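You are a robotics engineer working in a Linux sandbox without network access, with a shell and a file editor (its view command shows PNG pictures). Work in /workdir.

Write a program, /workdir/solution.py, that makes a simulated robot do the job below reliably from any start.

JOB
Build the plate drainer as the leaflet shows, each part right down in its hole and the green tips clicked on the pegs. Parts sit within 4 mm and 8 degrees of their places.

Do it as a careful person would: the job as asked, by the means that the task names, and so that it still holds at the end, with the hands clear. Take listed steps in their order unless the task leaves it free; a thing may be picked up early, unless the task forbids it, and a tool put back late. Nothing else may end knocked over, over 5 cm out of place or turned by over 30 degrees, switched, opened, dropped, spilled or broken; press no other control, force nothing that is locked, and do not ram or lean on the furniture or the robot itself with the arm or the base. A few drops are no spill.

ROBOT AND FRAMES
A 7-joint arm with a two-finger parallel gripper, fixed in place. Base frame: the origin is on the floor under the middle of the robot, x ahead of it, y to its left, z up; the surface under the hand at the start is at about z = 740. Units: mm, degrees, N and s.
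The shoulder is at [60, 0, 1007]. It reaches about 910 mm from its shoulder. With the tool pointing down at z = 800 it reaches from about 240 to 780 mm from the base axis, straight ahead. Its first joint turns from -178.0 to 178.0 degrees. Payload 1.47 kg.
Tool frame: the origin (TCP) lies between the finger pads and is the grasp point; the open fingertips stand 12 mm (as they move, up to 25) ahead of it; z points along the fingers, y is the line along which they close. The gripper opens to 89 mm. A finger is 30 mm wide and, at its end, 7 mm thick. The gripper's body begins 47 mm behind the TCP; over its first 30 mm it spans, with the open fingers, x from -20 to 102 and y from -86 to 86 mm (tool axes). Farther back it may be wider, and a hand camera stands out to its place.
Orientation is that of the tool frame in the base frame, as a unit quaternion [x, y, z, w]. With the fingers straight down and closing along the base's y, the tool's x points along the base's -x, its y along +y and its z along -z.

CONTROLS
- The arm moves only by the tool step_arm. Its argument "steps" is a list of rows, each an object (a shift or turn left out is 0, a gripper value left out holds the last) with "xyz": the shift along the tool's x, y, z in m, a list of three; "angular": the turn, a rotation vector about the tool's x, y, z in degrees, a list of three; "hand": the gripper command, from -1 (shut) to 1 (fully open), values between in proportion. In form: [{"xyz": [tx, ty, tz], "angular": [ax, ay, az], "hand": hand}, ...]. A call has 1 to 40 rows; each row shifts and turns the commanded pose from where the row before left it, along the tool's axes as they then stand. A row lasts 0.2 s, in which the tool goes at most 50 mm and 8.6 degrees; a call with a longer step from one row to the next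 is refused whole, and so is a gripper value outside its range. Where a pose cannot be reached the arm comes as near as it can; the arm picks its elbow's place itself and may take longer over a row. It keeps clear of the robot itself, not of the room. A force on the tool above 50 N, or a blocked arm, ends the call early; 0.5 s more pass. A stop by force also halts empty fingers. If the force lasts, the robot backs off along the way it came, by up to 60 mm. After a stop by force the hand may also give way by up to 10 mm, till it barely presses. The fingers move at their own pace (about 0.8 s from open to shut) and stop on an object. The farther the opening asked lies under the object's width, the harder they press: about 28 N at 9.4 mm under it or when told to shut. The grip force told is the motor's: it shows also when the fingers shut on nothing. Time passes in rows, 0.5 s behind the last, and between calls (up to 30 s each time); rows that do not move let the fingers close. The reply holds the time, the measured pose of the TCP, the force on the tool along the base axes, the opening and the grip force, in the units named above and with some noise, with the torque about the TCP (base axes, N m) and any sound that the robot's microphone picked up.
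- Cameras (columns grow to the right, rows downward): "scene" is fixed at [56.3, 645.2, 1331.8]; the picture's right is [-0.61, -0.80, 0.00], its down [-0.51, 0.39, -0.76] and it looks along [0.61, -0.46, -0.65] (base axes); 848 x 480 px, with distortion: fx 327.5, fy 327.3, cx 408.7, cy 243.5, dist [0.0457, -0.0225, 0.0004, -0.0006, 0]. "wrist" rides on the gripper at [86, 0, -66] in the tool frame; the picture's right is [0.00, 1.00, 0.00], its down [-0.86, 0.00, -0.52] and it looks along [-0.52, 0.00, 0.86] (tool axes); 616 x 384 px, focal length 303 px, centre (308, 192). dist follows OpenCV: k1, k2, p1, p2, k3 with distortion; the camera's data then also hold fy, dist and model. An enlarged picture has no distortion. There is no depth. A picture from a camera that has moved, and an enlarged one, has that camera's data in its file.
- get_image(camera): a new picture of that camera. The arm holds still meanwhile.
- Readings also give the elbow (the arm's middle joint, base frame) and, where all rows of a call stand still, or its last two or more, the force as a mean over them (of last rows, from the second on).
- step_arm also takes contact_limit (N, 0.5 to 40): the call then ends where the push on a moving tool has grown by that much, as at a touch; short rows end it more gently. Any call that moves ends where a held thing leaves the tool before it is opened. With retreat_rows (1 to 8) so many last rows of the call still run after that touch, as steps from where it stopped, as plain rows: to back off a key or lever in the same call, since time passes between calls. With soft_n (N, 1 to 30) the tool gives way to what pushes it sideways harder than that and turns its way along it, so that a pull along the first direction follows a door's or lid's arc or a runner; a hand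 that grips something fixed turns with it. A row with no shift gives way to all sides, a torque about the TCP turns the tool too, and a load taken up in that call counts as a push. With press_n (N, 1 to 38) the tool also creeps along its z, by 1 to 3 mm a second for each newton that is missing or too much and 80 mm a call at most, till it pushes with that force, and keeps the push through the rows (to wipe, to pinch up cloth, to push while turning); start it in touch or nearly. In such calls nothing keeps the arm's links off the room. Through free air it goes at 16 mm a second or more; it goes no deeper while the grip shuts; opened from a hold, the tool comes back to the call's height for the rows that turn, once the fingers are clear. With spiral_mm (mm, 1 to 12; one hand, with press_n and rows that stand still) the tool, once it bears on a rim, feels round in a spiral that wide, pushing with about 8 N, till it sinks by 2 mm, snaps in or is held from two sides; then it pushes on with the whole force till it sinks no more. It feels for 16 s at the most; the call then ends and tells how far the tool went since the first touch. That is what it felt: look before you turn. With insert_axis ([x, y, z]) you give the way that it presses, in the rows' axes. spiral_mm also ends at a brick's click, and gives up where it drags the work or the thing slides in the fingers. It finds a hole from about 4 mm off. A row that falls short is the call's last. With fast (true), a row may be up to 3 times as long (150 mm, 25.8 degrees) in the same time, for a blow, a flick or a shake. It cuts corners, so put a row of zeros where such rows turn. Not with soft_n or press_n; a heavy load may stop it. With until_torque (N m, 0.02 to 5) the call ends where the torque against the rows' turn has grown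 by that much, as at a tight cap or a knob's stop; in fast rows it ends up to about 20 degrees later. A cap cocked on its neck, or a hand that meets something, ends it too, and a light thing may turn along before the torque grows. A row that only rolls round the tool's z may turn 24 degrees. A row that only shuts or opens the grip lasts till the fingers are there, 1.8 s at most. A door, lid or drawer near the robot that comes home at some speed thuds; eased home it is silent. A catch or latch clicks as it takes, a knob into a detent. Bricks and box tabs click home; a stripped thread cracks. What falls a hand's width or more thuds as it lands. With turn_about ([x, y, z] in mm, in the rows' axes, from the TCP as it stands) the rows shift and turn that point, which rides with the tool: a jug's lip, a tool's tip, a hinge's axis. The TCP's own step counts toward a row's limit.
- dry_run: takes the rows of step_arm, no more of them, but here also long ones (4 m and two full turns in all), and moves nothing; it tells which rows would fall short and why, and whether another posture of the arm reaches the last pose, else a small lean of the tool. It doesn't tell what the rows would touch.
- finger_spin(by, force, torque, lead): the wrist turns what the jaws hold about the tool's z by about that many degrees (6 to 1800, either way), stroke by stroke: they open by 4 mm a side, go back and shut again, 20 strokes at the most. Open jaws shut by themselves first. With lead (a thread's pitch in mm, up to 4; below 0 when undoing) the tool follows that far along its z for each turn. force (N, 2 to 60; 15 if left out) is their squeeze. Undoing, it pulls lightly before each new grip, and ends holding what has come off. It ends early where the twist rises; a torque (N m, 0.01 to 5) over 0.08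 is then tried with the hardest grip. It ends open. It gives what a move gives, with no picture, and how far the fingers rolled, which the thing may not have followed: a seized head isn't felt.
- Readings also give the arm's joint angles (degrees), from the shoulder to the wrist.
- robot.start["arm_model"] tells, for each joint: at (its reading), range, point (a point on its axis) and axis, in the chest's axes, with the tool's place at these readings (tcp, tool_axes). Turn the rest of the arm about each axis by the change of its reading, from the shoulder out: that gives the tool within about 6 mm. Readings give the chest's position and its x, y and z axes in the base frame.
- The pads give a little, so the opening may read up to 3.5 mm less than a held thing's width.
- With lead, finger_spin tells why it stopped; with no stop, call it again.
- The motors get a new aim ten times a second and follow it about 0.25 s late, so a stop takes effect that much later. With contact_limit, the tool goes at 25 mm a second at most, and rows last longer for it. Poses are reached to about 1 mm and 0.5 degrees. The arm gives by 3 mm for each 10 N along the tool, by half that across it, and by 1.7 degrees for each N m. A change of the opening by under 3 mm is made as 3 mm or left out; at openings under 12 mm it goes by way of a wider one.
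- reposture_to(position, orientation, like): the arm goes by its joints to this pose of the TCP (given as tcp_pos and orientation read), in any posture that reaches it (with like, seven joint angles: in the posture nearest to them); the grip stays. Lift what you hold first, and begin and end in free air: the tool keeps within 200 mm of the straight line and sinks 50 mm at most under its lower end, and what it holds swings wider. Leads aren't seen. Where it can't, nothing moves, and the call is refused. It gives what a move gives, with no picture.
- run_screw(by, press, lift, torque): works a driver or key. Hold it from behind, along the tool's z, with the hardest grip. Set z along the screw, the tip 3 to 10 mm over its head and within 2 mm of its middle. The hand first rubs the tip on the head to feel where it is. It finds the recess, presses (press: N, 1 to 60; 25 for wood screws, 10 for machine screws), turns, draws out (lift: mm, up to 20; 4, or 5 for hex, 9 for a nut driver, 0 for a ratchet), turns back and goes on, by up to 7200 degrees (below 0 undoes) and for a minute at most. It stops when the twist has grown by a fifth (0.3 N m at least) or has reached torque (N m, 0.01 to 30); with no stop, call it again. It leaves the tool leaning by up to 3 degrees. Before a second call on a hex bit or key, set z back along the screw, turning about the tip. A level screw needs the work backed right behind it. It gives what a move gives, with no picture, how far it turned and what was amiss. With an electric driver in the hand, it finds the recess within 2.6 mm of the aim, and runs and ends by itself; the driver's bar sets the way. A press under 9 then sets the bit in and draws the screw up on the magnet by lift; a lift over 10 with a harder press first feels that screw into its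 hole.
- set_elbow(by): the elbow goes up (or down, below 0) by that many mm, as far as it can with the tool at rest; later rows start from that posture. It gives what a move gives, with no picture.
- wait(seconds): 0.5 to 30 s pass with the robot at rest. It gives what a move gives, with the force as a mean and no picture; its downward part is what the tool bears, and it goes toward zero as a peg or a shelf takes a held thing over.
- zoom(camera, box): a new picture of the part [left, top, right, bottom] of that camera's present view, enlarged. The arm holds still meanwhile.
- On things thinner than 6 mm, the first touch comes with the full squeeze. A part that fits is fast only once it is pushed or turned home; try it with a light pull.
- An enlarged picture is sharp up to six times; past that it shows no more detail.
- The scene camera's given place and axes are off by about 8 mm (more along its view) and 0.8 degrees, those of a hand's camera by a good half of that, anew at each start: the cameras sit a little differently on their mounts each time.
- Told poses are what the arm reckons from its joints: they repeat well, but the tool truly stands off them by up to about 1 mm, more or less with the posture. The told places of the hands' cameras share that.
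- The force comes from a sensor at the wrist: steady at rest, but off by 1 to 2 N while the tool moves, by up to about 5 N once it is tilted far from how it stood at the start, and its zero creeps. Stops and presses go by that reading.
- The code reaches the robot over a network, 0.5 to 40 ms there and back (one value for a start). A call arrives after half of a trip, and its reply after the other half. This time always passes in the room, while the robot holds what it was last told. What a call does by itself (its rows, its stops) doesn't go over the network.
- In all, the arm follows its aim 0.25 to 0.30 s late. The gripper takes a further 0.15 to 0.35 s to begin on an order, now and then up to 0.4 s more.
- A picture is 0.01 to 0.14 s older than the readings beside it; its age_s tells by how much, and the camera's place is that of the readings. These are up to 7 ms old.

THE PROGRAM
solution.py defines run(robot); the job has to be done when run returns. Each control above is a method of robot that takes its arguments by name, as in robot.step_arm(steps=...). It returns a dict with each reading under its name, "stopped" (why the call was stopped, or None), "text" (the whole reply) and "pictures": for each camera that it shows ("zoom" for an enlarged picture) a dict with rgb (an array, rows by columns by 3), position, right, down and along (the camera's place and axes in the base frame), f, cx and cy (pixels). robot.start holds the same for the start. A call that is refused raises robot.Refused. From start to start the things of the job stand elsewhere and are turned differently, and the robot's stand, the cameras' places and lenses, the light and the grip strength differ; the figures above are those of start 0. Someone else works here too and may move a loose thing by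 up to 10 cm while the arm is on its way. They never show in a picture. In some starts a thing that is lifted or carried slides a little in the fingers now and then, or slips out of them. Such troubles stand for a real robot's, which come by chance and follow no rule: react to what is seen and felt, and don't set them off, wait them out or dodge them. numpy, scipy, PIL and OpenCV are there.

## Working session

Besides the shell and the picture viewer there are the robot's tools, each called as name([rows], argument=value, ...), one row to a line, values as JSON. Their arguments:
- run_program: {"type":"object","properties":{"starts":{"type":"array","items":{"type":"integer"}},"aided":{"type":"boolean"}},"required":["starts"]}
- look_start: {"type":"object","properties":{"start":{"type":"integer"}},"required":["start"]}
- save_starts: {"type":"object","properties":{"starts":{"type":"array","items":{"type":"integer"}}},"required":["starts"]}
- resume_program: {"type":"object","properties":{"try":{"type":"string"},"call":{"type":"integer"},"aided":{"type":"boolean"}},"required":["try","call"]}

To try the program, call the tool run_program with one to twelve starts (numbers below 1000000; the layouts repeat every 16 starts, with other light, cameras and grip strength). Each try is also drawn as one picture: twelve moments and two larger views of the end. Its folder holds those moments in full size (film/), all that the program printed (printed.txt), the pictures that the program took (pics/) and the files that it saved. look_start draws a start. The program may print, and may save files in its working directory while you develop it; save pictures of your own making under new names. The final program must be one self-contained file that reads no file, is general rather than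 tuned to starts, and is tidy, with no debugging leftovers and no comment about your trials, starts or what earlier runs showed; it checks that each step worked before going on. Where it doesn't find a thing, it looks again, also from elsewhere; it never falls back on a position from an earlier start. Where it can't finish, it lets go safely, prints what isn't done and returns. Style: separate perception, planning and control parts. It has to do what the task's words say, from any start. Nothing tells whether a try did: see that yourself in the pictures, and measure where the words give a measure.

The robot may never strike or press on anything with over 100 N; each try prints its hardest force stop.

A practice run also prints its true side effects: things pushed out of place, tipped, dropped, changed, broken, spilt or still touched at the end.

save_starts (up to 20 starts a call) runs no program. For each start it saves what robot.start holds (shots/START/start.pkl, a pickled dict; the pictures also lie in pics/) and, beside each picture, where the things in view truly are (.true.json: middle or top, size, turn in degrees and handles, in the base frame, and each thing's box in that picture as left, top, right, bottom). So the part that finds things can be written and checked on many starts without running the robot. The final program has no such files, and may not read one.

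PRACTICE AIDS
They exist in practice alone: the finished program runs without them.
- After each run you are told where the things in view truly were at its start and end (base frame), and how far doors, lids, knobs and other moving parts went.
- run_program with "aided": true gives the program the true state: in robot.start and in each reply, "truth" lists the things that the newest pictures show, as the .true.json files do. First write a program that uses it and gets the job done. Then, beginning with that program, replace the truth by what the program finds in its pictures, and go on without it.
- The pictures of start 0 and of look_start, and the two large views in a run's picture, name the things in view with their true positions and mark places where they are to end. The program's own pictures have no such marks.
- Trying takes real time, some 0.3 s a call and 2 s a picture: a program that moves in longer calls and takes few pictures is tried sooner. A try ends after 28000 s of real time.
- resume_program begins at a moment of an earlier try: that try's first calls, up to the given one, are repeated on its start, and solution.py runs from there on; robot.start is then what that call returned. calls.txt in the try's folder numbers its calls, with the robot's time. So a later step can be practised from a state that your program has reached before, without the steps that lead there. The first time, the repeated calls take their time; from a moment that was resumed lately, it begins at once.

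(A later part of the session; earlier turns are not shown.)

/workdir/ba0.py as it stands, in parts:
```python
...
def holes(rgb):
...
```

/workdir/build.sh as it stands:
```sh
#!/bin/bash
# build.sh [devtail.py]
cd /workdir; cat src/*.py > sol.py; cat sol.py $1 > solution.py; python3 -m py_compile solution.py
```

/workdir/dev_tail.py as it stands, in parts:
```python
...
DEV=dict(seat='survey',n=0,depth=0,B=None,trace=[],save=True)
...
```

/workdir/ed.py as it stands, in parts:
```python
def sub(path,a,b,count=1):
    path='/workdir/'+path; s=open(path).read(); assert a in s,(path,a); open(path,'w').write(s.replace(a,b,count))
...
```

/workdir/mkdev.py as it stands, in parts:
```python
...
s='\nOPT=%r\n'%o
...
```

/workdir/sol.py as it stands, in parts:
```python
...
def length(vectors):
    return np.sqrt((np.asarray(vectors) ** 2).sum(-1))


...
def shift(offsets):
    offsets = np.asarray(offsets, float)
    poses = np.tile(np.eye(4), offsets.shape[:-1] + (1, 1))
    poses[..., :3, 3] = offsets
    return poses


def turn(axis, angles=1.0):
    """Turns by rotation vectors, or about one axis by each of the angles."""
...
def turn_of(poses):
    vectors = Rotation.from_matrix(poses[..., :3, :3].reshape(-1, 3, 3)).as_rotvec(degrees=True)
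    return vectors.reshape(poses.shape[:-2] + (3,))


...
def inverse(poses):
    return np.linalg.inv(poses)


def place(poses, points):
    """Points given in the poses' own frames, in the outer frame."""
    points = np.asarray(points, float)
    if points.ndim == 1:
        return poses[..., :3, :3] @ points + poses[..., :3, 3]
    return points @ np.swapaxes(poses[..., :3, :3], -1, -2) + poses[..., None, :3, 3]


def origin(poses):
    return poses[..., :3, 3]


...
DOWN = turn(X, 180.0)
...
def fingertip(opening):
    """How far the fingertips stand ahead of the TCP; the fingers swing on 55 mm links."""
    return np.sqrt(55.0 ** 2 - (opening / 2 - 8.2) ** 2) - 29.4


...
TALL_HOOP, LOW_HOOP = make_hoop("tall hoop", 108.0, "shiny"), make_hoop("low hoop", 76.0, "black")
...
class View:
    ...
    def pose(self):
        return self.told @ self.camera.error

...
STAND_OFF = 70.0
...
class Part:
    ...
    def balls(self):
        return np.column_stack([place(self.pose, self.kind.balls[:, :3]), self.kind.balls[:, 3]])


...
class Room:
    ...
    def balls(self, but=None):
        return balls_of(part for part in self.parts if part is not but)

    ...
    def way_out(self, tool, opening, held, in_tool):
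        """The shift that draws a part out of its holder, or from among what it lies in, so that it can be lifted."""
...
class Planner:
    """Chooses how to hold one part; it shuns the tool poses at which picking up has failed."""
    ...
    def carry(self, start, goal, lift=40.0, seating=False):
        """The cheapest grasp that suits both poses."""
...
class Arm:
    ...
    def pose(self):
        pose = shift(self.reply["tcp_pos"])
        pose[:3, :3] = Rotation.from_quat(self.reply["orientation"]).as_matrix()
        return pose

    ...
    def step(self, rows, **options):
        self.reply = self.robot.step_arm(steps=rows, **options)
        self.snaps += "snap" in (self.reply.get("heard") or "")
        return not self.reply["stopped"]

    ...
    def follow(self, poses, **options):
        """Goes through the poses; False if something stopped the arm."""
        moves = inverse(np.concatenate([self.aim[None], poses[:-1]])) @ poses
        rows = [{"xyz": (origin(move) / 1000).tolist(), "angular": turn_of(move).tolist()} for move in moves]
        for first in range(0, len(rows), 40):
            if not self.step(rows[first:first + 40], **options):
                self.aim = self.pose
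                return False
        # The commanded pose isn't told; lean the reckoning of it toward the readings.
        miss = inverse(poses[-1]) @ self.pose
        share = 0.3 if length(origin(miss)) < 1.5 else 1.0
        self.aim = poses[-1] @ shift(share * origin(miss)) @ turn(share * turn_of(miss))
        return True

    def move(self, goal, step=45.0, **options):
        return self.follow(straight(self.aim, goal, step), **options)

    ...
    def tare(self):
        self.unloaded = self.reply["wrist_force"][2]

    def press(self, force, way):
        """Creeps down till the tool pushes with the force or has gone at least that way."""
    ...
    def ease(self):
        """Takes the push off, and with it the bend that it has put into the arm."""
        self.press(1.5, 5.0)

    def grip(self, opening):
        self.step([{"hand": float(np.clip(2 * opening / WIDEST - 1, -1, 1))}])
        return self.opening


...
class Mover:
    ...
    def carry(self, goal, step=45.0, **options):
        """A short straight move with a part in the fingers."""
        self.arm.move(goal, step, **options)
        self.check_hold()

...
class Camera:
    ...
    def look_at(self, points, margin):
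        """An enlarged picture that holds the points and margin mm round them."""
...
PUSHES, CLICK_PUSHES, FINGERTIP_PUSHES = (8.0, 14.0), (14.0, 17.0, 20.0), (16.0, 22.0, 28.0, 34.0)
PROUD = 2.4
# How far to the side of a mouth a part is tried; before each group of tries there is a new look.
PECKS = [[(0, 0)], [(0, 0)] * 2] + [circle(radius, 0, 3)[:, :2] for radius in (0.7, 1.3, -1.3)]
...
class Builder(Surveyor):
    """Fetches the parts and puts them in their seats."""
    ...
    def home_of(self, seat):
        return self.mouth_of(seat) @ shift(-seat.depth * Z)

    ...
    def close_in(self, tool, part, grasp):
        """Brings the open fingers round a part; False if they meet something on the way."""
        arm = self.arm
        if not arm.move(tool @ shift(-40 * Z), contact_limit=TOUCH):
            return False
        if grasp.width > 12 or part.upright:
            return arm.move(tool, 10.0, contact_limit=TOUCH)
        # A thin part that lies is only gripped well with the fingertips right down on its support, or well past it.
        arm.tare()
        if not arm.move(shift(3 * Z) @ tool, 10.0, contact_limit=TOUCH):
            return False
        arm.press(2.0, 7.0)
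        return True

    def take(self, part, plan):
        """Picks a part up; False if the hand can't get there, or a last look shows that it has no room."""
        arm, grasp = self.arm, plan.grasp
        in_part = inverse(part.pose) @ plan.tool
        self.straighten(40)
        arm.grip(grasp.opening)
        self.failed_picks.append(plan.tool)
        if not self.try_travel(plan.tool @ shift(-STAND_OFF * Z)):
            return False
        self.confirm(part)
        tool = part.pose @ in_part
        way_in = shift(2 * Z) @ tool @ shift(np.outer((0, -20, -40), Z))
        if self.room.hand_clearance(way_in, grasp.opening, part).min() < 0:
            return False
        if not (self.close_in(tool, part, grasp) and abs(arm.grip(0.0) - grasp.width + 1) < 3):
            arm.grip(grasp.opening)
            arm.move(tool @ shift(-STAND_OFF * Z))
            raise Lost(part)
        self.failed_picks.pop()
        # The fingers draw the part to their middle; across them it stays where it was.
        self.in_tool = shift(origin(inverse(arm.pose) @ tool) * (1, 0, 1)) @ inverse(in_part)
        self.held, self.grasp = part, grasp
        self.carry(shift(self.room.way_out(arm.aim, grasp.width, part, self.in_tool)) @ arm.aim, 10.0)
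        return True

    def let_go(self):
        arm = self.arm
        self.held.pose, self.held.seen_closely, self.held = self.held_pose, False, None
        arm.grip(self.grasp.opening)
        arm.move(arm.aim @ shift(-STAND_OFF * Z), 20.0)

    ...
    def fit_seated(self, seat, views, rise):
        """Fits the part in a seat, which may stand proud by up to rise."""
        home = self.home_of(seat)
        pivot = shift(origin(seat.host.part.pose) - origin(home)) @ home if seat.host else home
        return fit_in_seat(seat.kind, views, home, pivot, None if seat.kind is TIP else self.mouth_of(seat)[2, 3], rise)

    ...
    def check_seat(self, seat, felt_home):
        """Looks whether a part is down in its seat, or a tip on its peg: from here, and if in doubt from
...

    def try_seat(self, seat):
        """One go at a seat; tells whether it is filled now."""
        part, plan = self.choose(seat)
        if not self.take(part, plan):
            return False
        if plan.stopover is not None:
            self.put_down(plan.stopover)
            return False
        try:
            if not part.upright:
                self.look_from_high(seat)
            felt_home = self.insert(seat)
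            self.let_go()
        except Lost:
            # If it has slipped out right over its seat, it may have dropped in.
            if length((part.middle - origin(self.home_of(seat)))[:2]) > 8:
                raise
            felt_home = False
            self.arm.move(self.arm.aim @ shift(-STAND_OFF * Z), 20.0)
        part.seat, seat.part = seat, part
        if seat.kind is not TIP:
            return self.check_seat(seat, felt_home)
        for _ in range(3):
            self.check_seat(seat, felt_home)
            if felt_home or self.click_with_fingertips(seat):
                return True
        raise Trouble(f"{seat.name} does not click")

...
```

```bash
cd /workdir; cat > tmp/x_rel.py <<'P'

_let=Builder.let_go
def _let2(s):
    DEV['rel']=(s.arm.aim.copy(),s.arm.pose.copy()); _let(s)
Builder.let_go=_let2
_fill3=Builder.fill
def _fill4(s,seat):
    was=DEV.get('done'); _fill3(s,seat)
    if was or seat.name!='hoop 1': return
    arm=s.arm; aim,pose=DEV['rel']; res={}
    def still(n): arm.step([{}]*n)
    def A(): arm.ease(); arm.grip(18)
    def B_(): arm.press(4.0,5.0); arm.grip(18)
    def C(): arm.ease(); w=arm.grip(7.5); still(3); DEV['w']=w; arm.grip(18)
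    def D(): arm.ease(); arm.grip(14); w=arm.grip(7.0); still(3); DEV['w']=w; arm.grip(18)
    def E(): arm.ease(); w=arm.grip(8.5); still(3); DEV['w']=w; arm.grip(18)
    for k in range(8):
        for f in (A,B_,C,D,E):
            DEV['w']=0; arm.grip(28); arm.move(pose@shift(-10*Z),20.); arm.move(pose,5.); arm.grip(0); arm.tare(); arm.press(8.0,3.0)
            f(); arm.move(arm.aim@shift(-STAND_OFF*Z),20.); still(8)
            DEV['quiet']=1; fit=s.fit_seated(seat,[s.camera.look_at(seat.part.balls()[:,:3],15.0)],0)
            res.setdefault(f.__name__,[]).append('%.1f(%.1f)'%(np.degrees(np.arcsin((inverse(s.home_of(seat))@fit.pose)[1,2])),DEV['w']))
    DEV['out']=res
    import sys
    for k,v in res.items(): print('REL',k,*v)
Builder.fill=_fill4
P
python3 mkdev.py resume=031_start110:hoop1 upto=hoop1 extra=tmp/x_rel.py
```

```text
call 203
```

resume_program(try="031_start110", call=203)

```text
start 110: the program ran to its end; ended at 972 s after 505 calls; force stops 0; side effects: none; picture: runs/032_start110/film.png
truly, at the start (base frame, mm): tall plate hoop middle [22.0, 671.0, 804.0], turned -45.0 degrees; tall plate hoop middle [69.0, 624.0, 804.0], turned -45.0 degrees; tall plate hoop middle [92.0, 601.0, 804.0], turned -45.0 degrees; tall plate hoop middle [139.0, 554.0, 804.0], turned -45.0 degrees; low saucer hoop middle [48.0, 645.0, 788.0], turned -45.0 degrees; low saucer hoop middle [118.0, 575.0, 788.0], turned -45.0 degrees; low saucer hoop middle [165.0, 528.0, 788.0], turned -45.0 degrees; glass peg middle [442.0, 187.0, 807.0], turned -45.0 degrees; glass peg middle [482.0, 148.0, 807.0], turned -45.0 degrees; glass peg middle [521.0, 108.0, 807.0], turned -45.0 degrees; glass peg middle [561.0, 69.0, 807.0], turned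 -45.0 degrees; cutlery pot middle [564.0, 311.0, 797.0], turned -128.0 degrees; pot drain insert middle [633.0, 217.0, 809.0], turned -72.0 degrees; peg tip middle [351.0, 175.0, 761.0], turned -51.0 degrees; peg tip middle [386.0, 71.0, 761.0], turned -140.0 degrees; peg tip middle [482.0, 100.0, 761.0], turned 120.0 degrees
truly, at the end (base frame, mm): tall plate hoop middle [20.0, 673.0, 804.0], turned -45.0 degrees; tall plate hoop middle [67.0, 627.0, 804.0], turned -45.0 degrees; tall plate hoop middle [90.0, 603.0, 804.0], turned -45.0 degrees; tall plate hoop middle [192.0, 461.0, 812.0], turned -45.0 degrees; low saucer hoop middle [48.0, 645.0, 788.0], turned -45.0 degrees; low saucer hoop middle [118.0, 575.0, 788.0], turned -45.0 degrees; low saucer hoop middle [165.0, 528.0, 788.0], turned -45.0 degrees; glass peg middle [285.0, 519.0, 815.0], turned -13.0 degrees; glass peg middle [341.0, 462.0, 815.0], turned 1.0 degrees; glass peg middle [398.0, 405.0, 815.0], turned -10.0 degrees; glass peg middle [455.0, 349.0, 815.0], turned -9.0 degrees; cutlery pot middle [564.0, 311.0, 797.0], turned -128.0 degrees; pot drain insert middle [633.0, 217.0, 809.0], turned -72.0 degrees; peg tip middle [285.0, 519.0, 872.0], turned -103.0 degrees; peg tip middle [341.0, 462.0, 872.0], turned -108.0 degrees; peg tip middle [398.0, 405.0, 872.0], turned 61.0 degrees
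REL D 4.3(8.0) 4.4(8.0) 3.9(8.0) 4.4(8.0) -0.1(8.0) 0.1(8.0) 0.1(8.0) 1.7(8.0) REL E 3.3(8.0) 3.0(8.0) 3.6(8.0) 3.9(8.0) 1.4(8.0) -3.0(8.0) -0.1(8.0) 0.1(8.0) The plate drainer is built.  hoop 1 {'press 4 ': 1, 'check q': 2}
cpu 4 calls 505
```

```bash
cd /workdir; grep "REL\|Error\|Trace" runs/032_start110/log.txt; tail -3 runs/032_start110/log.txt | cut -c1-200
```

```text
REL A -0.2(0.0) 2.3(0.0) 4.0(0.0) 3.8(0.0) -0.0(0.0) 2.5(0.0) 2.1(0.0) -0.0(0.0)
REL B_ 1.3(0.0) -0.1(0.0) 1.3(0.0) 3.9(0.0) 3.1(0.0) -0.0(0.0) 0.1(0.0) 1.3(0.0)
REL C -0.1(8.0) 4.1(8.0) 4.1(8.0) 3.7(8.0) 2.1(8.0) -2.1(8.0) -2.9(8.0) -0.0(8.0)
REL D 4.3(8.0) 4.4(8.0) 3.9(8.0) 4.4(8.0) -0.1(8.0) 0.1(8.0) 0.1(8.0) 1.7(8.0)
REL E 3.3(8.0) 3.0(8.0) 3.6(8.0) 3.9(8.0) 1.4(8.0) -3.0(8.0) -0.1(8.0) 0.1(8.0)
REL D 4.3(8.0) 4.4(8.0) 3.9(8.0) 4.4(8.0) -0.1(8.0) 0.1(8.0) 0.1(8.0) 1.7(8.0)
REL E 3.3(8.0) 3.0(8.0) 3.6(8.0) 3.9(8.0) 1.4(8.0) -3.0(8.0) -0.1(8.0) 0.1(8.0)
The plate drainer is built.
```

```bash
cd /workdir; cat > tmp/x_rel.py <<'P'

_fill3=Builder.fill
def _fill4(s,seat):
    was=DEV.get('done'); _fill3(s,seat)
    if was or seat.name!='hoop 1': return
    arm=s.arm; res={}; part=seat.part; K=part.kind
    def still(n): arm.step([{}]*n)
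    def look():
        DEV['quiet']=1; fit=s.fit_seated(seat,[s.camera.look_at(part.balls()[:,:3],15.0)],0); part.pose=fit.pose
        return np.degrees(np.arcsin((inverse(s.home_of(seat))@fit.pose)[1,2]))
    def ease(): arm.ease()
    def firm(): arm.press(4.0,5.0)
    def zero(): arm.ease(); arm.move(shift(1.2*Z)@arm.aim); still(2)
    def hang(): arm.ease(); arm.move(shift(2.2*Z)@arm.aim); still(2)
    home=s.home_of(seat); view=arm.aim.copy()
    spin=min((0,180),key=lambda a:length(turn_of(inverse(arm.aim)@home@turn(Z,a)@DOWN)))
    for k in range(7):
        for roll,f in ((0,ease),(0,firm),(0,zero),(0,hang),(20,zero),(20,hang)):
            g=turn(Z,spin)@DOWN@turn(X,roll)@shift((7.0-fingertip(6.))*Z)
            at=shift(place(part.pose,105*Z)-origin(home))@home@g; up=home@shift(105*Z)@g
            arm.grip(18); arm.move(at@shift(-30*Z),20.); arm.move(at,10.); arm.grip(0); arm.tare(); arm.move(shift(.5*Z)@up,2.); arm.press(6.0,3.0)
            f(); F=arm.reply['wrist_force'][2]-arm.unloaded; y=place(inverse(home)@arm.pose@inverse(g),0*Z)[1]
            arm.grip(16); arm.move(arm.aim@shift(-30*Z),20.); arm.move(view,20.); still(5)
            res.setdefault((roll,f.__name__),[]).append('%.1f(%.1f %.1f)'%(look(),y,F))
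    for k,v in res.items(): print('REL',k,*v)
    print(' '*300)
Builder.fill=_fill4
P
python3 mkdev.py resume=031_start110:hoop1 upto=hoop1 extra=tmp/x_rel.py
```

```text
call 203
```

resume_program(try="031_start110", call=203)

```text
start 110: the program ran to its end; ended at 1033 s after 599 calls; force stops 0; side effects: none; picture: runs/033_start110/film.png
truly, at the start (base frame, mm): tall plate hoop middle [22.0, 671.0, 804.0], turned -45.0 degrees; tall plate hoop middle [69.0, 624.0, 804.0], turned -45.0 degrees; tall plate hoop middle [92.0, 601.0, 804.0], turned -45.0 degrees; tall plate hoop middle [139.0, 554.0, 804.0], turned -45.0 degrees; low saucer hoop middle [48.0, 645.0, 788.0], turned -45.0 degrees; low saucer hoop middle [118.0, 575.0, 788.0], turned -45.0 degrees; low saucer hoop middle [165.0, 528.0, 788.0], turned -45.0 degrees; glass peg middle [442.0, 187.0, 807.0], turned -45.0 degrees; glass peg middle [482.0, 148.0, 807.0], turned -45.0 degrees; glass peg middle [521.0, 108.0, 807.0], turned -45.0 degrees; glass peg middle [561.0, 69.0, 807.0], turned -45.0 degrees; cutlery pot middle [564.0, 311.0, 797.0], turned -128.0 degrees; pot drain insert middle [633.0, 217.0, 809.0], turned -72.0 degrees; peg tip middle [351.0, 175.0, 761.0], turned -51.0 degrees; peg tip middle [386.0, 71.0, 761.0], turned -140.0 degrees; peg tip middle [482.0, 100.0, 761.0], turned 120.0 degrees
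truly, at the end (base frame, mm): tall plate hoop middle [20.0, 673.0, 804.0], turned -45.0 degrees; tall plate hoop middle [67.0, 627.0, 804.0], turned -45.0 degrees; tall plate hoop middle [90.0, 603.0, 804.0], turned -45.0 degrees; tall plate hoop middle [191.0, 460.0, 812.0], turned -45.0 degrees; low saucer hoop middle [48.0, 645.0, 788.0], turned -45.0 degrees; low saucer hoop middle [118.0, 575.0, 788.0], turned -45.0 degrees; low saucer hoop middle [165.0, 528.0, 788.0], turned -45.0 degrees; glass peg middle [285.0, 519.0, 815.0], turned -13.0 degrees; glass peg middle [341.0, 462.0, 815.0], turned 1.0 degrees; glass peg middle [398.0, 405.0, 815.0], turned -10.0 degrees; glass peg middle [455.0, 349.0, 815.0], turned -9.0 degrees; cutlery pot middle [564.0, 311.0, 797.0], turned -128.0 degrees; pot drain insert middle [633.0, 217.0, 809.0], turned -72.0 degrees; peg tip middle [285.0, 519.0, 872.0], turned -103.0 degrees; peg tip middle [341.0, 462.0, 872.0], turned -108.0 degrees; peg tip middle [398.0, 405.0, 872.0], turned 61.0 degrees
REL (20, 'zero') -0.1(0.2 0.2) 3.3(-0.3 -0.2) 3.1(-0.4 -0.1) -0.3(-0.0 0.0) 3.9(-0.2 0.1) 4.4(-0.1 0.1) 3.2(-0.2 0.2) REL (20, 'hang') 3.5(-0.3 -0.6) 3.5(0.3 -0.7) 2.7(-0.4 -0.7) 1.6(0.1 -1.0) 2.2(0.5 -0.8) 3.8(-0.1 -0.5) -0.2(-0.2 -0.4) The plate drainer is built.  hoop 1 {'press 4 ': 1, 'check q': 2}
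cpu 5 calls 599
```

```bash
cd /workdir; grep "REL\|Error\|Trace" runs/033_start110/log.txt | head -6
```

```text
REL (0, 'ease') -0.1(-0.3 2.4) -0.2(-0.3 2.5) -0.2(-0.0 2.4) -0.2(-0.2 2.3) 0.0(-0.1 2.6) 0.1(0.5 2.6) -0.1(0.3 2.4)
REL (0, 'firm') 0.0(0.8 3.1) -0.1(1.1 5.5) 3.7(1.0 5.5) 3.7(1.2 3.8) 2.1(1.4 3.8) 4.0(1.1 4.1) -0.1(0.6 4.1)
REL (0, 'zero') -0.0(0.3 0.2) -0.1(-0.2 0.1) 4.4(0.5 0.1) -0.1(-0.3 0.2) 3.6(-0.0 -0.1) 4.4(0.7 0.1) -0.2(-0.8 0.1)
REL (0, 'hang') 2.5(-0.4 -0.8) 0.1(-0.1 -0.7) 3.1(0.2 -0.7) -1.9(-0.6 -0.8) 3.6(-0.1 -0.8) -0.3(-0.5 -0.8) 3.9(-0.1 -0.1)
REL (20, 'zero') -0.1(0.2 0.2) 3.3(-0.3 -0.2) 3.1(-0.4 -0.1) -0.3(-0.0 0.0) 3.9(-0.2 0.1) 4.4(-0.1 0.1) 3.2(-0.2 0.2)
REL (20, 'hang') 3.5(-0.3 -0.6) 3.5(0.3 -0.7) 2.7(-0.4 -0.7) 1.6(0.1 -1.0) 2.2(0.5 -0.8) 3.8(-0.1 -0.5) -0.2(-0.2 -0.4)
```

```bash
cd /workdir; python3 - <<'P'
s=open('tmp/x_rel.py').read()
s=s.replace("    home=s.home_of(seat); view","""    def to(force):
        arm.ease(); arm.press(force,5.0)
    def centre():
        off=place(inverse(home)@arm.pose@inverse(g),0*Z)[1]; arm.move(shift(-off*home[:3,1])@arm.aim); still(1)
    def p25(): to(2.5)
    def p25c(): to(2.5); centre()
    def p35c(): to(3.5); centre()
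    def d25(): arm.press(2.7,5.0)
    home=s.home_of(seat); view""")
s=s.replace("((0,ease),(0,firm),(0,zero),(0,hang),(20,zero),(20,hang))","((0,p25),(20,p25),(20,p25c),(20,p35c),(20,d25))").replace("range(7)","range(8)").replace("arm.grip(0); arm.tare();","arm.tare(); arm.grip(0);").replace("arm.press(6.0,3.0)","arm.press(8.0,3.0)")
open('tmp/x_rel.py','w').write(s)
P
python3 mkdev.py resume=031_start101:hoop1 upto=hoop1 extra=tmp/x_rel.py
```

```text
call 218
```

resume_program(try="031_start101", call=218)

```text
start 101: the program ran to its end; ended at 1142 s after 602 calls; force stops 0; side effects: none; picture: runs/034_start101/film.png
truly, at the start (base frame, mm): tall plate hoop middle [440.0, 559.0, 804.0], turned -90.0 degrees; tall plate hoop middle [440.0, 493.0, 804.0], turned -90.0 degrees; tall plate hoop middle [440.0, 460.0, 804.0], turned -90.0 degrees; tall plate hoop middle [440.0, 394.0, 804.0], turned -90.0 degrees; low saucer hoop middle [440.0, 522.0, 788.0], turned -90.0 degrees; low saucer hoop middle [440.0, 423.0, 788.0], turned -90.0 degrees; low saucer hoop middle [440.0, 357.0, 788.0], turned -90.0 degrees; glass peg middle [395.0, -80.0, 807.0], turned -90.0 degrees; glass peg middle [395.0, -136.0, 807.0], turned -90.0 degrees; glass peg middle [395.0, -192.0, 807.0], turned -90.0 degrees; glass peg middle [395.0, -248.0, 807.0], turned -90.0 degrees; cutlery pot middle [507.0, -186.0, 797.0], turned 89.0 degrees; pot drain insert middle [594.0, -136.0, 809.0], turned -162.0 degrees; peg tip middle [312.0, 0.0, 761.0], turned 146.0 degrees; peg tip middle [357.0, -101.0, 761.0], turned 136.0 degrees; peg tip middle [272.0, -202.0, 761.0], turned -18.0 degrees
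truly, at the end (base frame, mm): tall plate hoop middle [440.0, 562.0, 804.0], turned -90.0 degrees; tall plate hoop middle [440.0, 496.0, 804.0], turned -90.0 degrees; tall plate hoop middle [440.0, 463.0, 804.0], turned -90.0 degrees; tall plate hoop middle [411.0, 293.0, 812.0], turned -90.0 degrees; low saucer hoop middle [440.0, 522.0, 788.0], turned -90.0 degrees; low saucer hoop middle [440.0, 423.0, 788.0], turned -90.0 degrees; low saucer hoop middle [440.0, 357.0, 788.0], turned -90.0 degrees; glass peg middle [518.0, 265.0, 815.0], turned 41.0 degrees; glass peg middle [519.0, 185.0, 815.0], turned -46.0 degrees; glass peg middle [519.0, 105.0, 815.0], turned -42.0 degrees; glass peg middle [518.0, 25.0, 815.0], turned -46.0 degrees; cutlery pot middle [507.0, -186.0, 797.0], turned 89.0 degrees; pot drain insert middle [594.0, -136.0, 809.0], turned -162.0 degrees; peg tip middle [518.0, 265.0, 872.0], turned -179.0 degrees; peg tip middle [519.0, 185.0, 872.0], turned 167.0 degrees; peg tip middle [519.0, 105.0, 872.0], turned 44.0 degrees
REL (20, 'p35c') 4.0(0.2 4.6) 0.1(-0.4 2.4) 4.3(0.1 4.7) -0.0(-0.3 2.5) 2.6(0.7 4.4) 0.1(-0.2 3.8) 0.1(0.3 4.8) 3.1(0.7 5.0) REL (20, 'd25') -0.0(-0.1 2.8) -0.0(0.1 2.5) -0.1(-0.1 2.7) 0.0(0.5 2.6) -1.9(-0.2 2.1) 0.0(-0.2 3.0) 0.0(0.5 2.8) 3.7(0.1 3.7) The plate drainer is built.  hoop 1 {'press 4 ': 1, 'check q': 2}
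cpu 5 calls 602
```

```bash
cd /workdir; grep "REL\|Error\|Trace" runs/034_start101/log.txt | head -5
```

```text
REL (0, 'p25') -3.1(0.1 3.8) -3.3(0.2 2.3) 2.9(0.1 2.4) -1.8(-0.5 2.9) -1.6(0.0 2.4) -0.2(0.1 2.8) -0.1(-0.3 2.5) 3.7(0.3 2.6)
REL (20, 'p25') -0.0(0.0 2.0) -2.7(0.2 2.8) 3.3(-0.4 2.1) -1.9(0.3 2.7) 0.0(-0.0 2.3) -0.1(-0.3 2.9) 0.0(-0.1 2.7) 4.4(1.6 2.8)
REL (20, 'p25c') -0.0(-0.1 2.4) -0.3(0.3 2.6) 3.9(-0.3 2.7) -0.1(-0.3 2.8) -0.1(0.6 3.0) 0.1(0.0 2.4) 3.1(-0.2 2.6) 4.1(0.1 3.3)
REL (20, 'p35c') 4.0(0.2 4.6) 0.1(-0.4 2.4) 4.3(0.1 4.7) -0.0(-0.3 2.5) 2.6(0.7 4.4) 0.1(-0.2 3.8) 0.1(0.3 4.8) 3.1(0.7 5.0)
REL (20, 'd25') -0.0(-0.1 2.8) -0.0(0.1 2.5) -0.1(-0.1 2.7) 0.0(0.5 2.6) -1.9(-0.2 2.1) 0.0(-0.2 3.0) 0.0(0.5 2.8) 3.7(0.1 3.7)
```

```bash
cd /workdir; cat > tmp/e81.py <<'P'
from ed import *
sub(C,'''        """Takes the push off, and with it the bend that it has put into the arm."""
        self.press(1.5, 5.0)
''','''        """Takes most of the push off, and with it the bend that it has put into the arm."""
        self.press(2.6, 5.0)
''')
sub(B,'''            return False
        if grasp.width > 12 or part.upright:
''','''            return False
        arm.tare()
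        if grasp.width > 12 or part.upright:
''')
sub(B,'''well past it.
        arm.tare()
''','''well past it.
''')
sub(B,'''"""Picks a part up; False if''','''"""Grips a part; False if''')
sub(B,'''        self.held, self.grasp = part, grasp
        self.carry(shift(self.room.way_out(arm.aim, grasp.width, part, self.in_tool)) @ arm.aim, 10.0)
        return True
''','''        self.held, self.grasp = part, grasp
        return True

    def lift_out(self):
        self.carry(shift(self.room.way_out(self.arm.aim, self.grasp.width, self.held, self.in_tool)) @ self.arm.aim, 10.0)
''')
sub(B,'''            return False
        if plan.stopover is not None:
''','''            return False
        self.lift_out()
        if plan.stopover is not None:
''')
sub(B,'''    def try_seat(self, seat):
''','''    def stand_upright(self, seat):
        """A tall hoop has play in its holes, and may tip to one side as it is let go. Sets it on its feet
        again, each time a little more to the other side; tells whether it is still down in its holes."""
        part, home, aside = seat.part, self.home_of(seat), 0.0
        for _ in range(10):
            lean = turn_of(inverse(home) @ part.pose)[0]
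            if abs(lean) < SLIGHT_LEAN:
                break
            part.pose = shift((home[2, 3] - part.pose[2, 3]) * Z) @ part.pose
            plan = Planner(self.room, part).carry(part.pose, home)
            with suppress(Lost):
                if plan.grasp:
                    self.take(part, plan)
            if not self.held:
                break
            aside += np.copysign(0.3, lean)
            self.carry(home @ shift((0, aside, 0.5)) @ inverse(self.in_tool), 3.0)
            self.arm.press(PUSHES[0], 3.0)
            self.arm.ease()
            self.let_go()
            if not self.check_seat(seat, True):
                return False
        return True

    def try_seat(self, seat):
''')
sub(B,'''            return self.check_seat(seat, felt_home)
        for _''','''            return self.check_seat(seat, felt_home) and (seat.kind is not TALL_HOOP or self.stand_upright(seat))
        for _''')
sub(J,'PROUD = 2.4\n','PROUD, SLIGHT_LEAN = 2.4, 1.0\n')
sub(B,'''    def lift_out(self):
        self.carry(shift(self.room.way_out(self.arm.aim, self.grasp.width, self.held, self.in_tool)) @ self.arm.aim, 10.0)
''','''    def lift_out(self):
        tool = self.arm.aim
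        self.carry(shift(self.room.way_out(tool, self.grasp.width, self.held, self.in_tool)) @ tool, 10.0)
''')
P
python3 tmp/e81.py; cat >> dev_tail.py <<'P'
P
sed -n '120,200p' dev_tail.py | cut -c1-260; sed -n '/^def turn_of/,/^$/p;/^def turn(/,/^$/p' src/10_geometry.py
```

```text
_wrap(Builder,'fill',_dump)
def run(robot):
    t=time.process_time()
    import sys,io
    out=sys.stdout; sys.stdout=buf=io.StringIO()
    try: _run(Rec(robot))
    except Exception: print(traceback.format_exc()[-1500:])
    sys.stdout=out; open('log.txt','w').write(buf.getvalue())
    L=buf.getvalue().split('\n'); print(*[l[:130] for l in L if not l.startswith(('  ','==','board','[','DROP'))][-4:],DEV['seat'],{w:sum(w in l for l in L) for w in('relocate','SHORT','no room','fingertips','press 4 ','press 7 ','check q','snap','DROP','FAILE
    print('cpu %.0f'%(time.process_time()-t),'calls',DEV.get('call'))
    pickle.dump(DEV['trace'],open('trace.pkl','wb'))
def turn(axis, angles=1.0):
    """Turns by rotation vectors, or about one axis by each of the angles."""
    vectors = np.asarray(angles, float)[..., None] * np.asarray(axis, float)
    poses = shift(np.zeros(vectors.shape))
    matrices = Rotation.from_rotvec(vectors.reshape(-1, 3), degrees=True).as_matrix()
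    poses[..., :3, :3] = matrices.reshape(vectors.shape + (3,))
    return poses

def turn_of(poses):
    vectors = Rotation.from_matrix(poses[..., :3, :3].reshape(-1, 3, 3)).as_rotvec(degrees=True)
    return vectors.reshape(poses.shape[:-2] + (3,))
```

```bash
cd /workdir && cat src/70_build.py && cat tmp/e81.py
```

```text
class Builder(Surveyor):
    """Fetches the parts and puts them in their seats."""

    def __init__(self, robot):
        super().__init__(robot)
        self.to_do, self.failed_picks = leaflet_steps(), []

    def mouth_of(self, seat):
        """The frame of a seat's mouth, upright."""
        host = seat.host.part.pose if seat.host else self.room.board
        return shift(place(host, seat.mouth)) @ turn(Z, heading(self.room.board[:3, 0]))

    def home_of(self, seat):
        return self.mouth_of(seat) @ shift(-seat.depth * Z)

    # ---- taking and leaving

    def choose(self, seat):
        """A loose part for the seat, and how to take it: a stray, as it may be in the way; else the nearest,
        unless another is much easier."""
        if self.missing(seat.kind):
            self.hunt(seat.kind, origin(self.arm.aim))
        loose = [part for part in self.room.parts if part.kind is seat.kind and part.seat is None]
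        loose.sort(key=lambda part: (not part.stray, not part.upright, length(part.middle - origin(self.room.board))))
        best = None, Plan()
        for part in loose:
            if not (part.upright or part.seen_closely or self.inspect(part) > GOOD_FIT):
                raise Lost(part)
            plan = Planner(self.room, part, self.failed_picks).plan(self.home_of(seat), seat.depth + LOOK_GAP)
            best = (part, plan) if plan.cost < best[1].cost else best
            if plan.cost < (LAST_RESORT if part.stray else EASY):
                break
        if best[0] is None:
            raise Lost(loose[0]) if loose else Trouble(f"no {seat.kind.name} could be found")
        return best

    def close_in(self, tool, part, grasp):
        """Brings the open fingers round a part; False if they meet something on the way."""
        arm = self.arm
        if not arm.move(tool @ shift(-40 * Z), contact_limit=TOUCH):
            return False
        arm.tare()
        if grasp.width > 12 or part.upright:
            return arm.move(tool, 10.0, contact_limit=TOUCH)
        # A thin part that lies is only gripped well with the fingertips right down on its support, or well past it.
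        if not arm.move(shift(3 * Z) @ tool, 10.0, contact_limit=TOUCH):
            return False
        arm.press(2.0, 7.0)
        return True

    def take(self, part, plan):
        """Grips a part; False if the hand can't get there, or a last look shows that it has no room."""
        arm, grasp = self.arm, plan.grasp
        in_part = inverse(part.pose) @ plan.tool
        self.straighten(40)
        arm.grip(grasp.opening)
        self.failed_picks.append(plan.tool)
        if not self.try_travel(plan.tool @ shift(-STAND_OFF * Z)):
            return False
        self.confirm(part)
        tool = part.pose @ in_part
        way_in = shift(2 * Z) @ tool @ shift(np.outer((0, -20, -40), Z))
        if self.room.hand_clearance(way_in, grasp.opening, part).min() < 0:
            return False
        if not (self.close_in(tool, part, grasp) and abs(arm.grip(0.0) - grasp.width + 1) < 3):
            arm.grip(grasp.opening)
            arm.move(tool @ shift(-STAND_OFF * Z))
            raise Lost(part)
        self.failed_picks.pop()
        # The fingers draw the part to their middle; across them it stays where it was.
        self.in_tool = shift(origin(inverse(arm.pose) @ tool) * (1, 0, 1)) @ inverse(in_part)
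        self.held, self.grasp = part, grasp
        return True

    def lift_out(self):
        tool = self.arm.aim
        self.carry(shift(self.room.way_out(tool, self.grasp.width, self.held, self.in_tool)) @ tool, 10.0)

    def let_go(self):
        arm = self.arm
        self.held.pose, self.held.seen_closely, self.held = self.held_pose, False, None
        arm.grip(self.grasp.opening)
        arm.move(arm.aim @ shift(-STAND_OFF * Z), 20.0)

    def best_spin(self, pose, lift):
        """The turn of the held part about its own axis that suits that pose best, or None if none does."""
        grasp = Grasp(inverse(self.in_tool), self.grasp.width, self.grasp.opening)
        plan = Planner(self.room, self.held).hold(pose, grasp, lift, least=-3.0)
        return inverse(pose) @ plan.tool @ self.in_tool if np.isfinite(plan.cost) else None

    def note_touch(self, depth):
        """The held part rests on something, and so not that deep in it, as was thought."""
        self.in_tool = inverse(self.arm.pose) @ shift(depth * Z) @ self.held_pose

    def put_down(self, pose):
        spin = self.best_spin(pose, 40.0)
        pose = pose if spin is None else pose @ spin
        self.travel(shift(LOOK_GAP * Z) @ pose @ inverse(self.in_tool))
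        self.arm.tare()
        self.look_in_hand([self.camera.look_at(self.held_points(), 10.0)])
        self.carry(shift(6 * Z) @ pose @ inverse(self.in_tool), contact_limit=TOUCH)
        self.arm.press(2.5, 20.0)
        self.check_hold()
        if self.held.kind.round:
            self.note_touch(pose[2, 3] - self.held_pose[2, 3])
        self.let_go()

    def set_aside(self):
        """Lowers the held part on a free spot as it hangs, and returns it."""
        part = self.held
        for pose in Planner(self.room, part).asides(self.held_pose):
            if self.best_spin(pose, 40.0) is not None:
                self.put_down(pose)
                return part
        raise Trouble(f"there is no room to put the {part.kind.name} down")

    # ---- seating

    def held_points(self):
        return place(self.held_pose, self.held.kind.balls[:, :3])

    def look_in_hand(self, views, doubt=1.0):
        """Finds how the held part lies in the fingers."""
        tool, pose = self.arm.pose, self.held_pose
        rod, across = pose[:3, :3] @ self.grasp.rod, tool[:3, 1]
        pads = pose_from([rod, across, np.cross(rod, across)], place(pose, self.grasp.point))
        squeeze = max(0.0, 1 - (self.arm.opening + 0.5) / self.grasp.width) if self.held.kind is TIP else 0.0
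        fit = fit_in_hand(self.held.kind, views, pose, pads, doubt, squeeze)
        if fit.quality < GOOD_FIT + 0.05:
            fit = fit_in_hand(self.held.kind, views + [self.camera.look()], pose, pads, doubt, squeeze)
        self.in_tool = inverse(tool) @ fit.pose
        return fit

    def fit_seated(self, seat, views, rise):
        """Fits the part in a seat, which may stand proud by up to rise."""
        home = self.home_of(seat)
        pivot = shift(origin(seat.host.part.pose) - origin(home)) @ home if seat.host else home
        return fit_in_seat(seat.kind, views, home, pivot, None if seat.kind is TIP else self.mouth_of(seat)[2, 3], rise)

    def fit_bearer(self, seat, views):
        """Fits what a seat is on: the board or another part."""
        if seat.host:
            return self.fit_seated(seat.host, views, PROUD if len(views) > 1 else 0)
        return refine(BOARD, views, self.room.board, (2, 2, 0.7, 0.01, 0.01, 0.1), self.mouth_of(seat))

    def look_at_mouth(self, seat, views):
        fit = self.fit_bearer(seat, views)
        if fit.quality < CLEAR_FIT and self.track_board([self.camera.look()]):
            fit = self.fit_bearer(seat, views)
        if fit.quality < POOR_FIT:
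            return self.mouth_of(seat)
        if seat.host:
            seat.host.part.pose = fit.pose
        return shift(place(fit.pose, seat.mouth)) @ turn(Z, heading(fit.pose[:3, 0]))

    def look_from_beside(self, tool, seat):
        """Where the camera would look at a part's mouth too flatly to tell its distance: a picture of it
        from a little to one side."""
        mouth = origin(self.mouth_of(seat))
        if seat.host and angle_between(origin(tool @ CAMERA_IN_TOOL) - mouth, Z) > 55:
            for beside in shift(15 * Z) @ tool @ shift(np.outer((40, -40), Y)):
                if self.room.clearance(beside[None], self.grasp.width, self.held, self.in_tool)[0] > 8:
                    if self.try_travel(beside):
                        return [self.camera.look_at(mouth[None], 35.0)]
        return []

    def line_up(self, seat, mouth, doubt):
        """Holds the part over the mouth and looks at both, anew if the part has slid far in the fingers.
        Returns the mouth's frame and the part's turn in it."""
        kind = self.held.kind
        for _ in range(3):
            spin = self.best_spin(self.home_of(seat), seat.depth + LOOK_GAP)
            if spin is None:
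                raise Lost(self.set_aside())
            tool = mouth @ shift(LOOK_GAP * Z) @ spin @ inverse(self.in_tool)
            side_views = self.look_from_beside(tool, seat)
            if not self.try_travel(tool):
                raise Lost(self.set_aside())
            expected = self.held_pose
            ends = np.vstack([place(mouth, kind.feet), place(expected, kind.feet)])
            views = [self.camera.look_at(np.vstack([ends, self.held_points()]), 14.0)]
            if kind is PEG:
                views.append(self.camera.look_at(ends, 14.0))
            self.look_in_hand(views, doubt)
            slid = inverse(expected) @ self.held_pose
            if length(origin(slid)) < 8 and length(turn_of(slid)) < 4:
                break
        return self.look_at_mouth(seat, views + side_views), spin

    def sunk(self, mouth):
        """How far the held part is in the mouth."""
        return -place(inverse(mouth) @ self.held_pose, self.held.kind.feet)[:, 2].min()

    def push_home(self, seat, mouth, snaps):
        """Pushes a part that has entered its seat; tells whether it is felt, or a tip heard, to be right down."""
        arm = self.arm

        def is_home():
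            return arm.snaps > snaps if seat.kind is TIP else self.sunk(mouth) > seat.depth - PROUD

        if seat.depth - self.sunk(mouth) > 40:
            arm.move(shift((self.sunk(mouth) - seat.depth + 5) * Z) @ arm.aim, 10.0, contact_limit=TOUCH)
        for force in CLICK_PUSHES if seat.kind is TIP else PUSHES:
            arm.press(force, seat.depth - self.sunk(mouth) + 3)
            if is_home():
                break
        arm.ease()
        return is_home()

    def check_peg(self, seat, mouth):
        """A peg that has fallen may have been put in the wrong way up; a light push on the tip tells."""
        if seat.host.part.stray and self.sunk(mouth) > seat.depth - PROUD:
            self.carry(shift((seat.depth + LOOK_GAP) * Z) @ self.arm.pose, 10.0)
            self.set_aside()
            raise UpsideDown(f"{seat.host.name} stands on its head")

    def look_from_high(self, seat):
        """A part that has been picked up lying may have swung in the fingers: finds out, well above its seat."""
        spin = self.best_spin(self.home_of(seat), seat.depth + LOOK_GAP)
        if spin is not None and self.try_travel(self.mouth_of(seat) @ shift(100 * Z) @ spin @ inverse(self.in_tool)):
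            self.look_in_hand([self.camera.look_at(self.held_points(), 25.0)])

    def insert(self, seat):
        """Brings the held part over its seat and feels its way in; tells whether it was felt to be right down."""
        arm, mouth, doubt, snaps = self.arm, self.mouth_of(seat), 1.0, self.arm.snaps
        # A tip that sticks on its peg would draw the peg out if it were lifted again.
        entered = 0.0 if seat.kind is TIP else 0.55 * seat.depth
        for asides in PECKS:
            mouth, spin = self.line_up(seat, mouth, doubt)
            arm.tare()
            for aside in asides:
                for height in (10, 5, 2.5):
                    self.carry(mouth @ shift((*aside, height)) @ spin @ inverse(self.in_tool))
                arm.press(FIRM_FEEL if seat.kind is TIP else FEEL, 8.0)
                self.check_hold()
                if seat.kind is TIP and arm.snaps == snaps:
                    self.check_peg(seat, mouth)
                if self.sunk(mouth) > 3.5 or arm.snaps > snaps:
                    home = self.push_home(seat, mouth, snaps)
                    if arm.snaps > snaps or entered < self.sunk(mouth) < seat.depth + 8:
                        return home
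                if seat.host is None and self.sunk(mouth) < entered:
                    self.note_touch(self.sunk(mouth))
                    doubt = 0.3
                self.carry(shift((10 + max(0.0, self.sunk(mouth))) * Z) @ arm.pose)
        raise Lost(self.set_aside())

    def click_with_fingertips(self, seat):
        """Pushes on a tip that the grip alone did not click; tells whether it is down now."""
        arm, snaps, part = self.arm, self.arm.snaps, seat.part
        on_top = Grasp(shift((TIP.height + 12) * Z) @ DOWN @ shift(-fingertip(0.0) * Z), 0.0, 0.0)
        arm.grip(0.0)
        self.travel(Planner(self.room, part).hold(self.home_of(seat) @ shift(8 * Z), on_top).tool)
        arm.tare()
        arm.press(FEEL, 30.0)
        for force in FINGERTIP_PUSHES:
            arm.press(force, 5.0)
            top = place(arm.pose, fingertip(0.0) * Z)[2] - place(self.home_of(seat), TIP.height * Z)[2]
            if arm.snaps > snaps or top < 0:
                break
        arm.ease()
        arm.move(shift(STAND_OFF * Z) @ arm.aim, 20.0)
        return arm.snaps > snaps or abs(top) < PROUD

    def rise_in_seat(self, seat, views, felt_home):
        """How far the pictures show a part to stand proud of its seat; inf if they don't show it there.
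        If it was felt to be down, it has the benefit of the doubt."""
        down, free = (self.fit_seated(seat, views, rise) for rise in (0, 20))
        fit = down if down.quality + 0.03 * felt_home > free.quality else free
        if fit.quality < FAIR_FIT:
            return np.inf
        seat.part.pose = fit.pose
        return fit.pose[2, 3] - self.home_of(seat)[2, 3]

    def check_seat(self, seat, felt_home):
        """Looks whether a part is down in its seat, or a tip on its peg: from here, and if in doubt from
        two more sides."""
        part = seat.part
        allowed = seat.depth + 3 if part.kind is TIP else PROUD * (1 + felt_home)
        rise = self.rise_in_seat(seat, [self.camera.look_at(part.balls()[:, :3], 15.0)], felt_home)
        if rise > allowed:
            views = self.look_from_round(part.middle, 200 + part.kind.size, 2, part.kind.size + 15)
            rise = self.rise_in_seat(seat, views, felt_home)
        if rise == np.inf:
            raise Lost(part)
        return rise <= allowed

    def stand_upright(self, seat):
        """A tall hoop has play in its holes, and may tip to one side as it is let go. Sets it on its feet
        again, each time a little more to the other side; tells whether it is still down in its holes."""
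        part, home, aside = seat.part, self.home_of(seat), 0.0
        for _ in range(10):
            lean = turn_of(inverse(home) @ part.pose)[0]
            if abs(lean) < SLIGHT_LEAN:
                break
            part.pose = shift((home[2, 3] - part.pose[2, 3]) * Z) @ part.pose
            plan = Planner(self.room, part).carry(part.pose, home)
            with suppress(Lost):
                if plan.grasp:
                    self.take(part, plan)
            if not self.held:
                break
            aside += np.copysign(0.3, lean)
            self.carry(home @ shift((0, aside, 0.5)) @ inverse(self.in_tool), 3.0)
            self.arm.press(PUSHES[0], 3.0)
            self.arm.ease()
            self.let_go()
            if not self.check_seat(seat, True):
                return False
        return True

    def try_seat(self, seat):
        """One go at a seat; tells whether it is filled now."""
        part, plan = self.choose(seat)
        if not self.take(part, plan):
            return False
        self.lift_out()
        if plan.stopover is not None:
            self.put_down(plan.stopover)
            return False
        try:
            if not part.upright:
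                self.look_from_high(seat)
            felt_home = self.insert(seat)
            self.let_go()
        except Lost:
            # If it has slipped out right over its seat, it may have dropped in.
            if length((part.middle - origin(self.home_of(seat)))[:2]) > 8:
                raise
            felt_home = False
            self.arm.move(self.arm.aim @ shift(-STAND_OFF * Z), 20.0)
        part.seat, seat.part = seat, part
        if seat.kind is not TIP:
            return self.check_seat(seat, felt_home) and (seat.kind is not TALL_HOOP or self.stand_upright(seat))
        for _ in range(3):
            self.check_seat(seat, felt_home)
            if felt_home or self.click_with_fingertips(seat):
                return True
        raise Trouble(f"{seat.name} does not click")

    def turn_over(self, seat):
        """Takes a peg out and puts it in the other way up."""
        peg, seat.part = seat.part, None
        peg.pose, peg.seat, peg.seen_closely = peg.pose @ PEG.inverted, None, True
        self.fill(seat)

    def fill(self, seat):
        self.failed_picks = []
        for _ in range(10):
            lost = None
            try:
                if self.try_seat(seat):
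                    return
            except Lost as trouble:
                lost = trouble.part
            except UpsideDown:
                self.turn_over(seat.host)
            if seat.part:
                seat.part.seat, seat.part = None, None
            if lost:
                self.relocate(lost)
        raise Trouble(f"{seat.name} could not be put in")

    def build(self):
        self.survey()
        while self.to_do:
            self.fill(self.to_do[0])
            del self.to_do[0]

    def withdraw(self):
        """Sets down what is still held, if need be right where the hand is, and lifts the hand clear."""
        if self.held:
            with suppress(Trouble):
                self.set_aside()
        if self.held:
            self.arm.move(shift((self.room.table_level - self.arm.aim[2, 3]) * Z) @ self.arm.aim, contact_limit=TOUCH)
            self.let_go()
        self.arm.move(shift(100 * Z) @ self.arm.aim)


def run(robot):
    builder = Builder(robot)
    try:
        builder.build()
        print("The plate drainer is built.")
    except (Trouble, robot.Refused) as trouble:
        print(f"Stopped: {trouble}. Not done: {', '.join(seat.name for seat in builder.to_do)}.")
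    builder.withdraw()
from ed import *
sub(C,'''        """Takes the push off, and with it the bend that it has put into the arm."""
        self.press(1.5, 5.0)
''','''        """Takes most of the push off, and with it the bend that it has put into the arm."""
        self.press(2.6, 5.0)
''')
sub(B,'''            return False
        if grasp.width > 12 or part.upright:
''','''            return False
        arm.tare()
        if grasp.width > 12 or part.upright:
''')
sub(B,'''well past it.
        arm.tare()
''','''well past it.
''')
sub(B,'''"""Picks a part up; False if''','''"""Grips a part; False if''')
sub(B,'''        self.held, self.grasp = part, grasp
        self.carry(shift(self.room.way_out(arm.aim, grasp.width, part, self.in_tool)) @ arm.aim, 10.0)
        return True
''','''        self.held, self.grasp = part, grasp
        return True

    def lift_out(self):
        self.carry(shift(self.room.way_out(self.arm.aim, self.grasp.width, self.held, self.in_tool)) @ self.arm.aim, 10.0)
''')
sub(B,'''            return False
        if plan.stopover is not None:
''','''            return False
        self.lift_out()
        if plan.stopover is not None:
''')
sub(B,'''    def try_seat(self, seat):
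''','''    def stand_upright(self, seat):
        """A tall hoop has play in its holes, and may tip to one side as it is let go. Sets it on its feet
        again, each time a little more to the other side; tells whether it is still down in its holes."""
        part, home, aside = seat.part, self.home_of(seat), 0.0
        for _ in range(10):
            lean = turn_of(inverse(home) @ part.pose)[0]
            if abs(lean) < SLIGHT_LEAN:
                break
            part.pose = shift((home[2, 3] - part.pose[2, 3]) * Z) @ part.pose
            plan = Planner(self.room, part).carry(part.pose, home)
            with suppress(Lost):
                if plan.grasp:
                    self.take(part, plan)
            if not self.held:
                break
            aside += np.copysign(0.3, lean)
            self.carry(home @ shift((0, aside, 0.5)) @ inverse(self.in_tool), 3.0)
            self.arm.press(PUSHES[0], 3.0)
            self.arm.ease()
            self.let_go()
            if not self.check_seat(seat, True):
                return False
        return True

    def try_seat(self, seat):
''')
sub(B,'''            return self.check_seat(seat, felt_home)
        for _''','''            return self.check_seat(seat, felt_home) and (seat.kind is not TALL_HOOP or self.stand_upright(seat))
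        for _''')
sub(J,'PROUD = 2.4\n','PROUD, SLIGHT_LEAN = 2.4, 1.0\n')
sub(B,'''    def lift_out(self):
        self.carry(shift(self.room.way_out(self.arm.aim, self.grasp.width, self.held, self.in_tool)) @ self.arm.aim, 10.0)
''','''    def lift_out(self):
        tool = self.arm.aim
        self.carry(shift(self.room.way_out(tool, self.grasp.width, self.held, self.in_tool)) @ tool, 10.0)
''')
```

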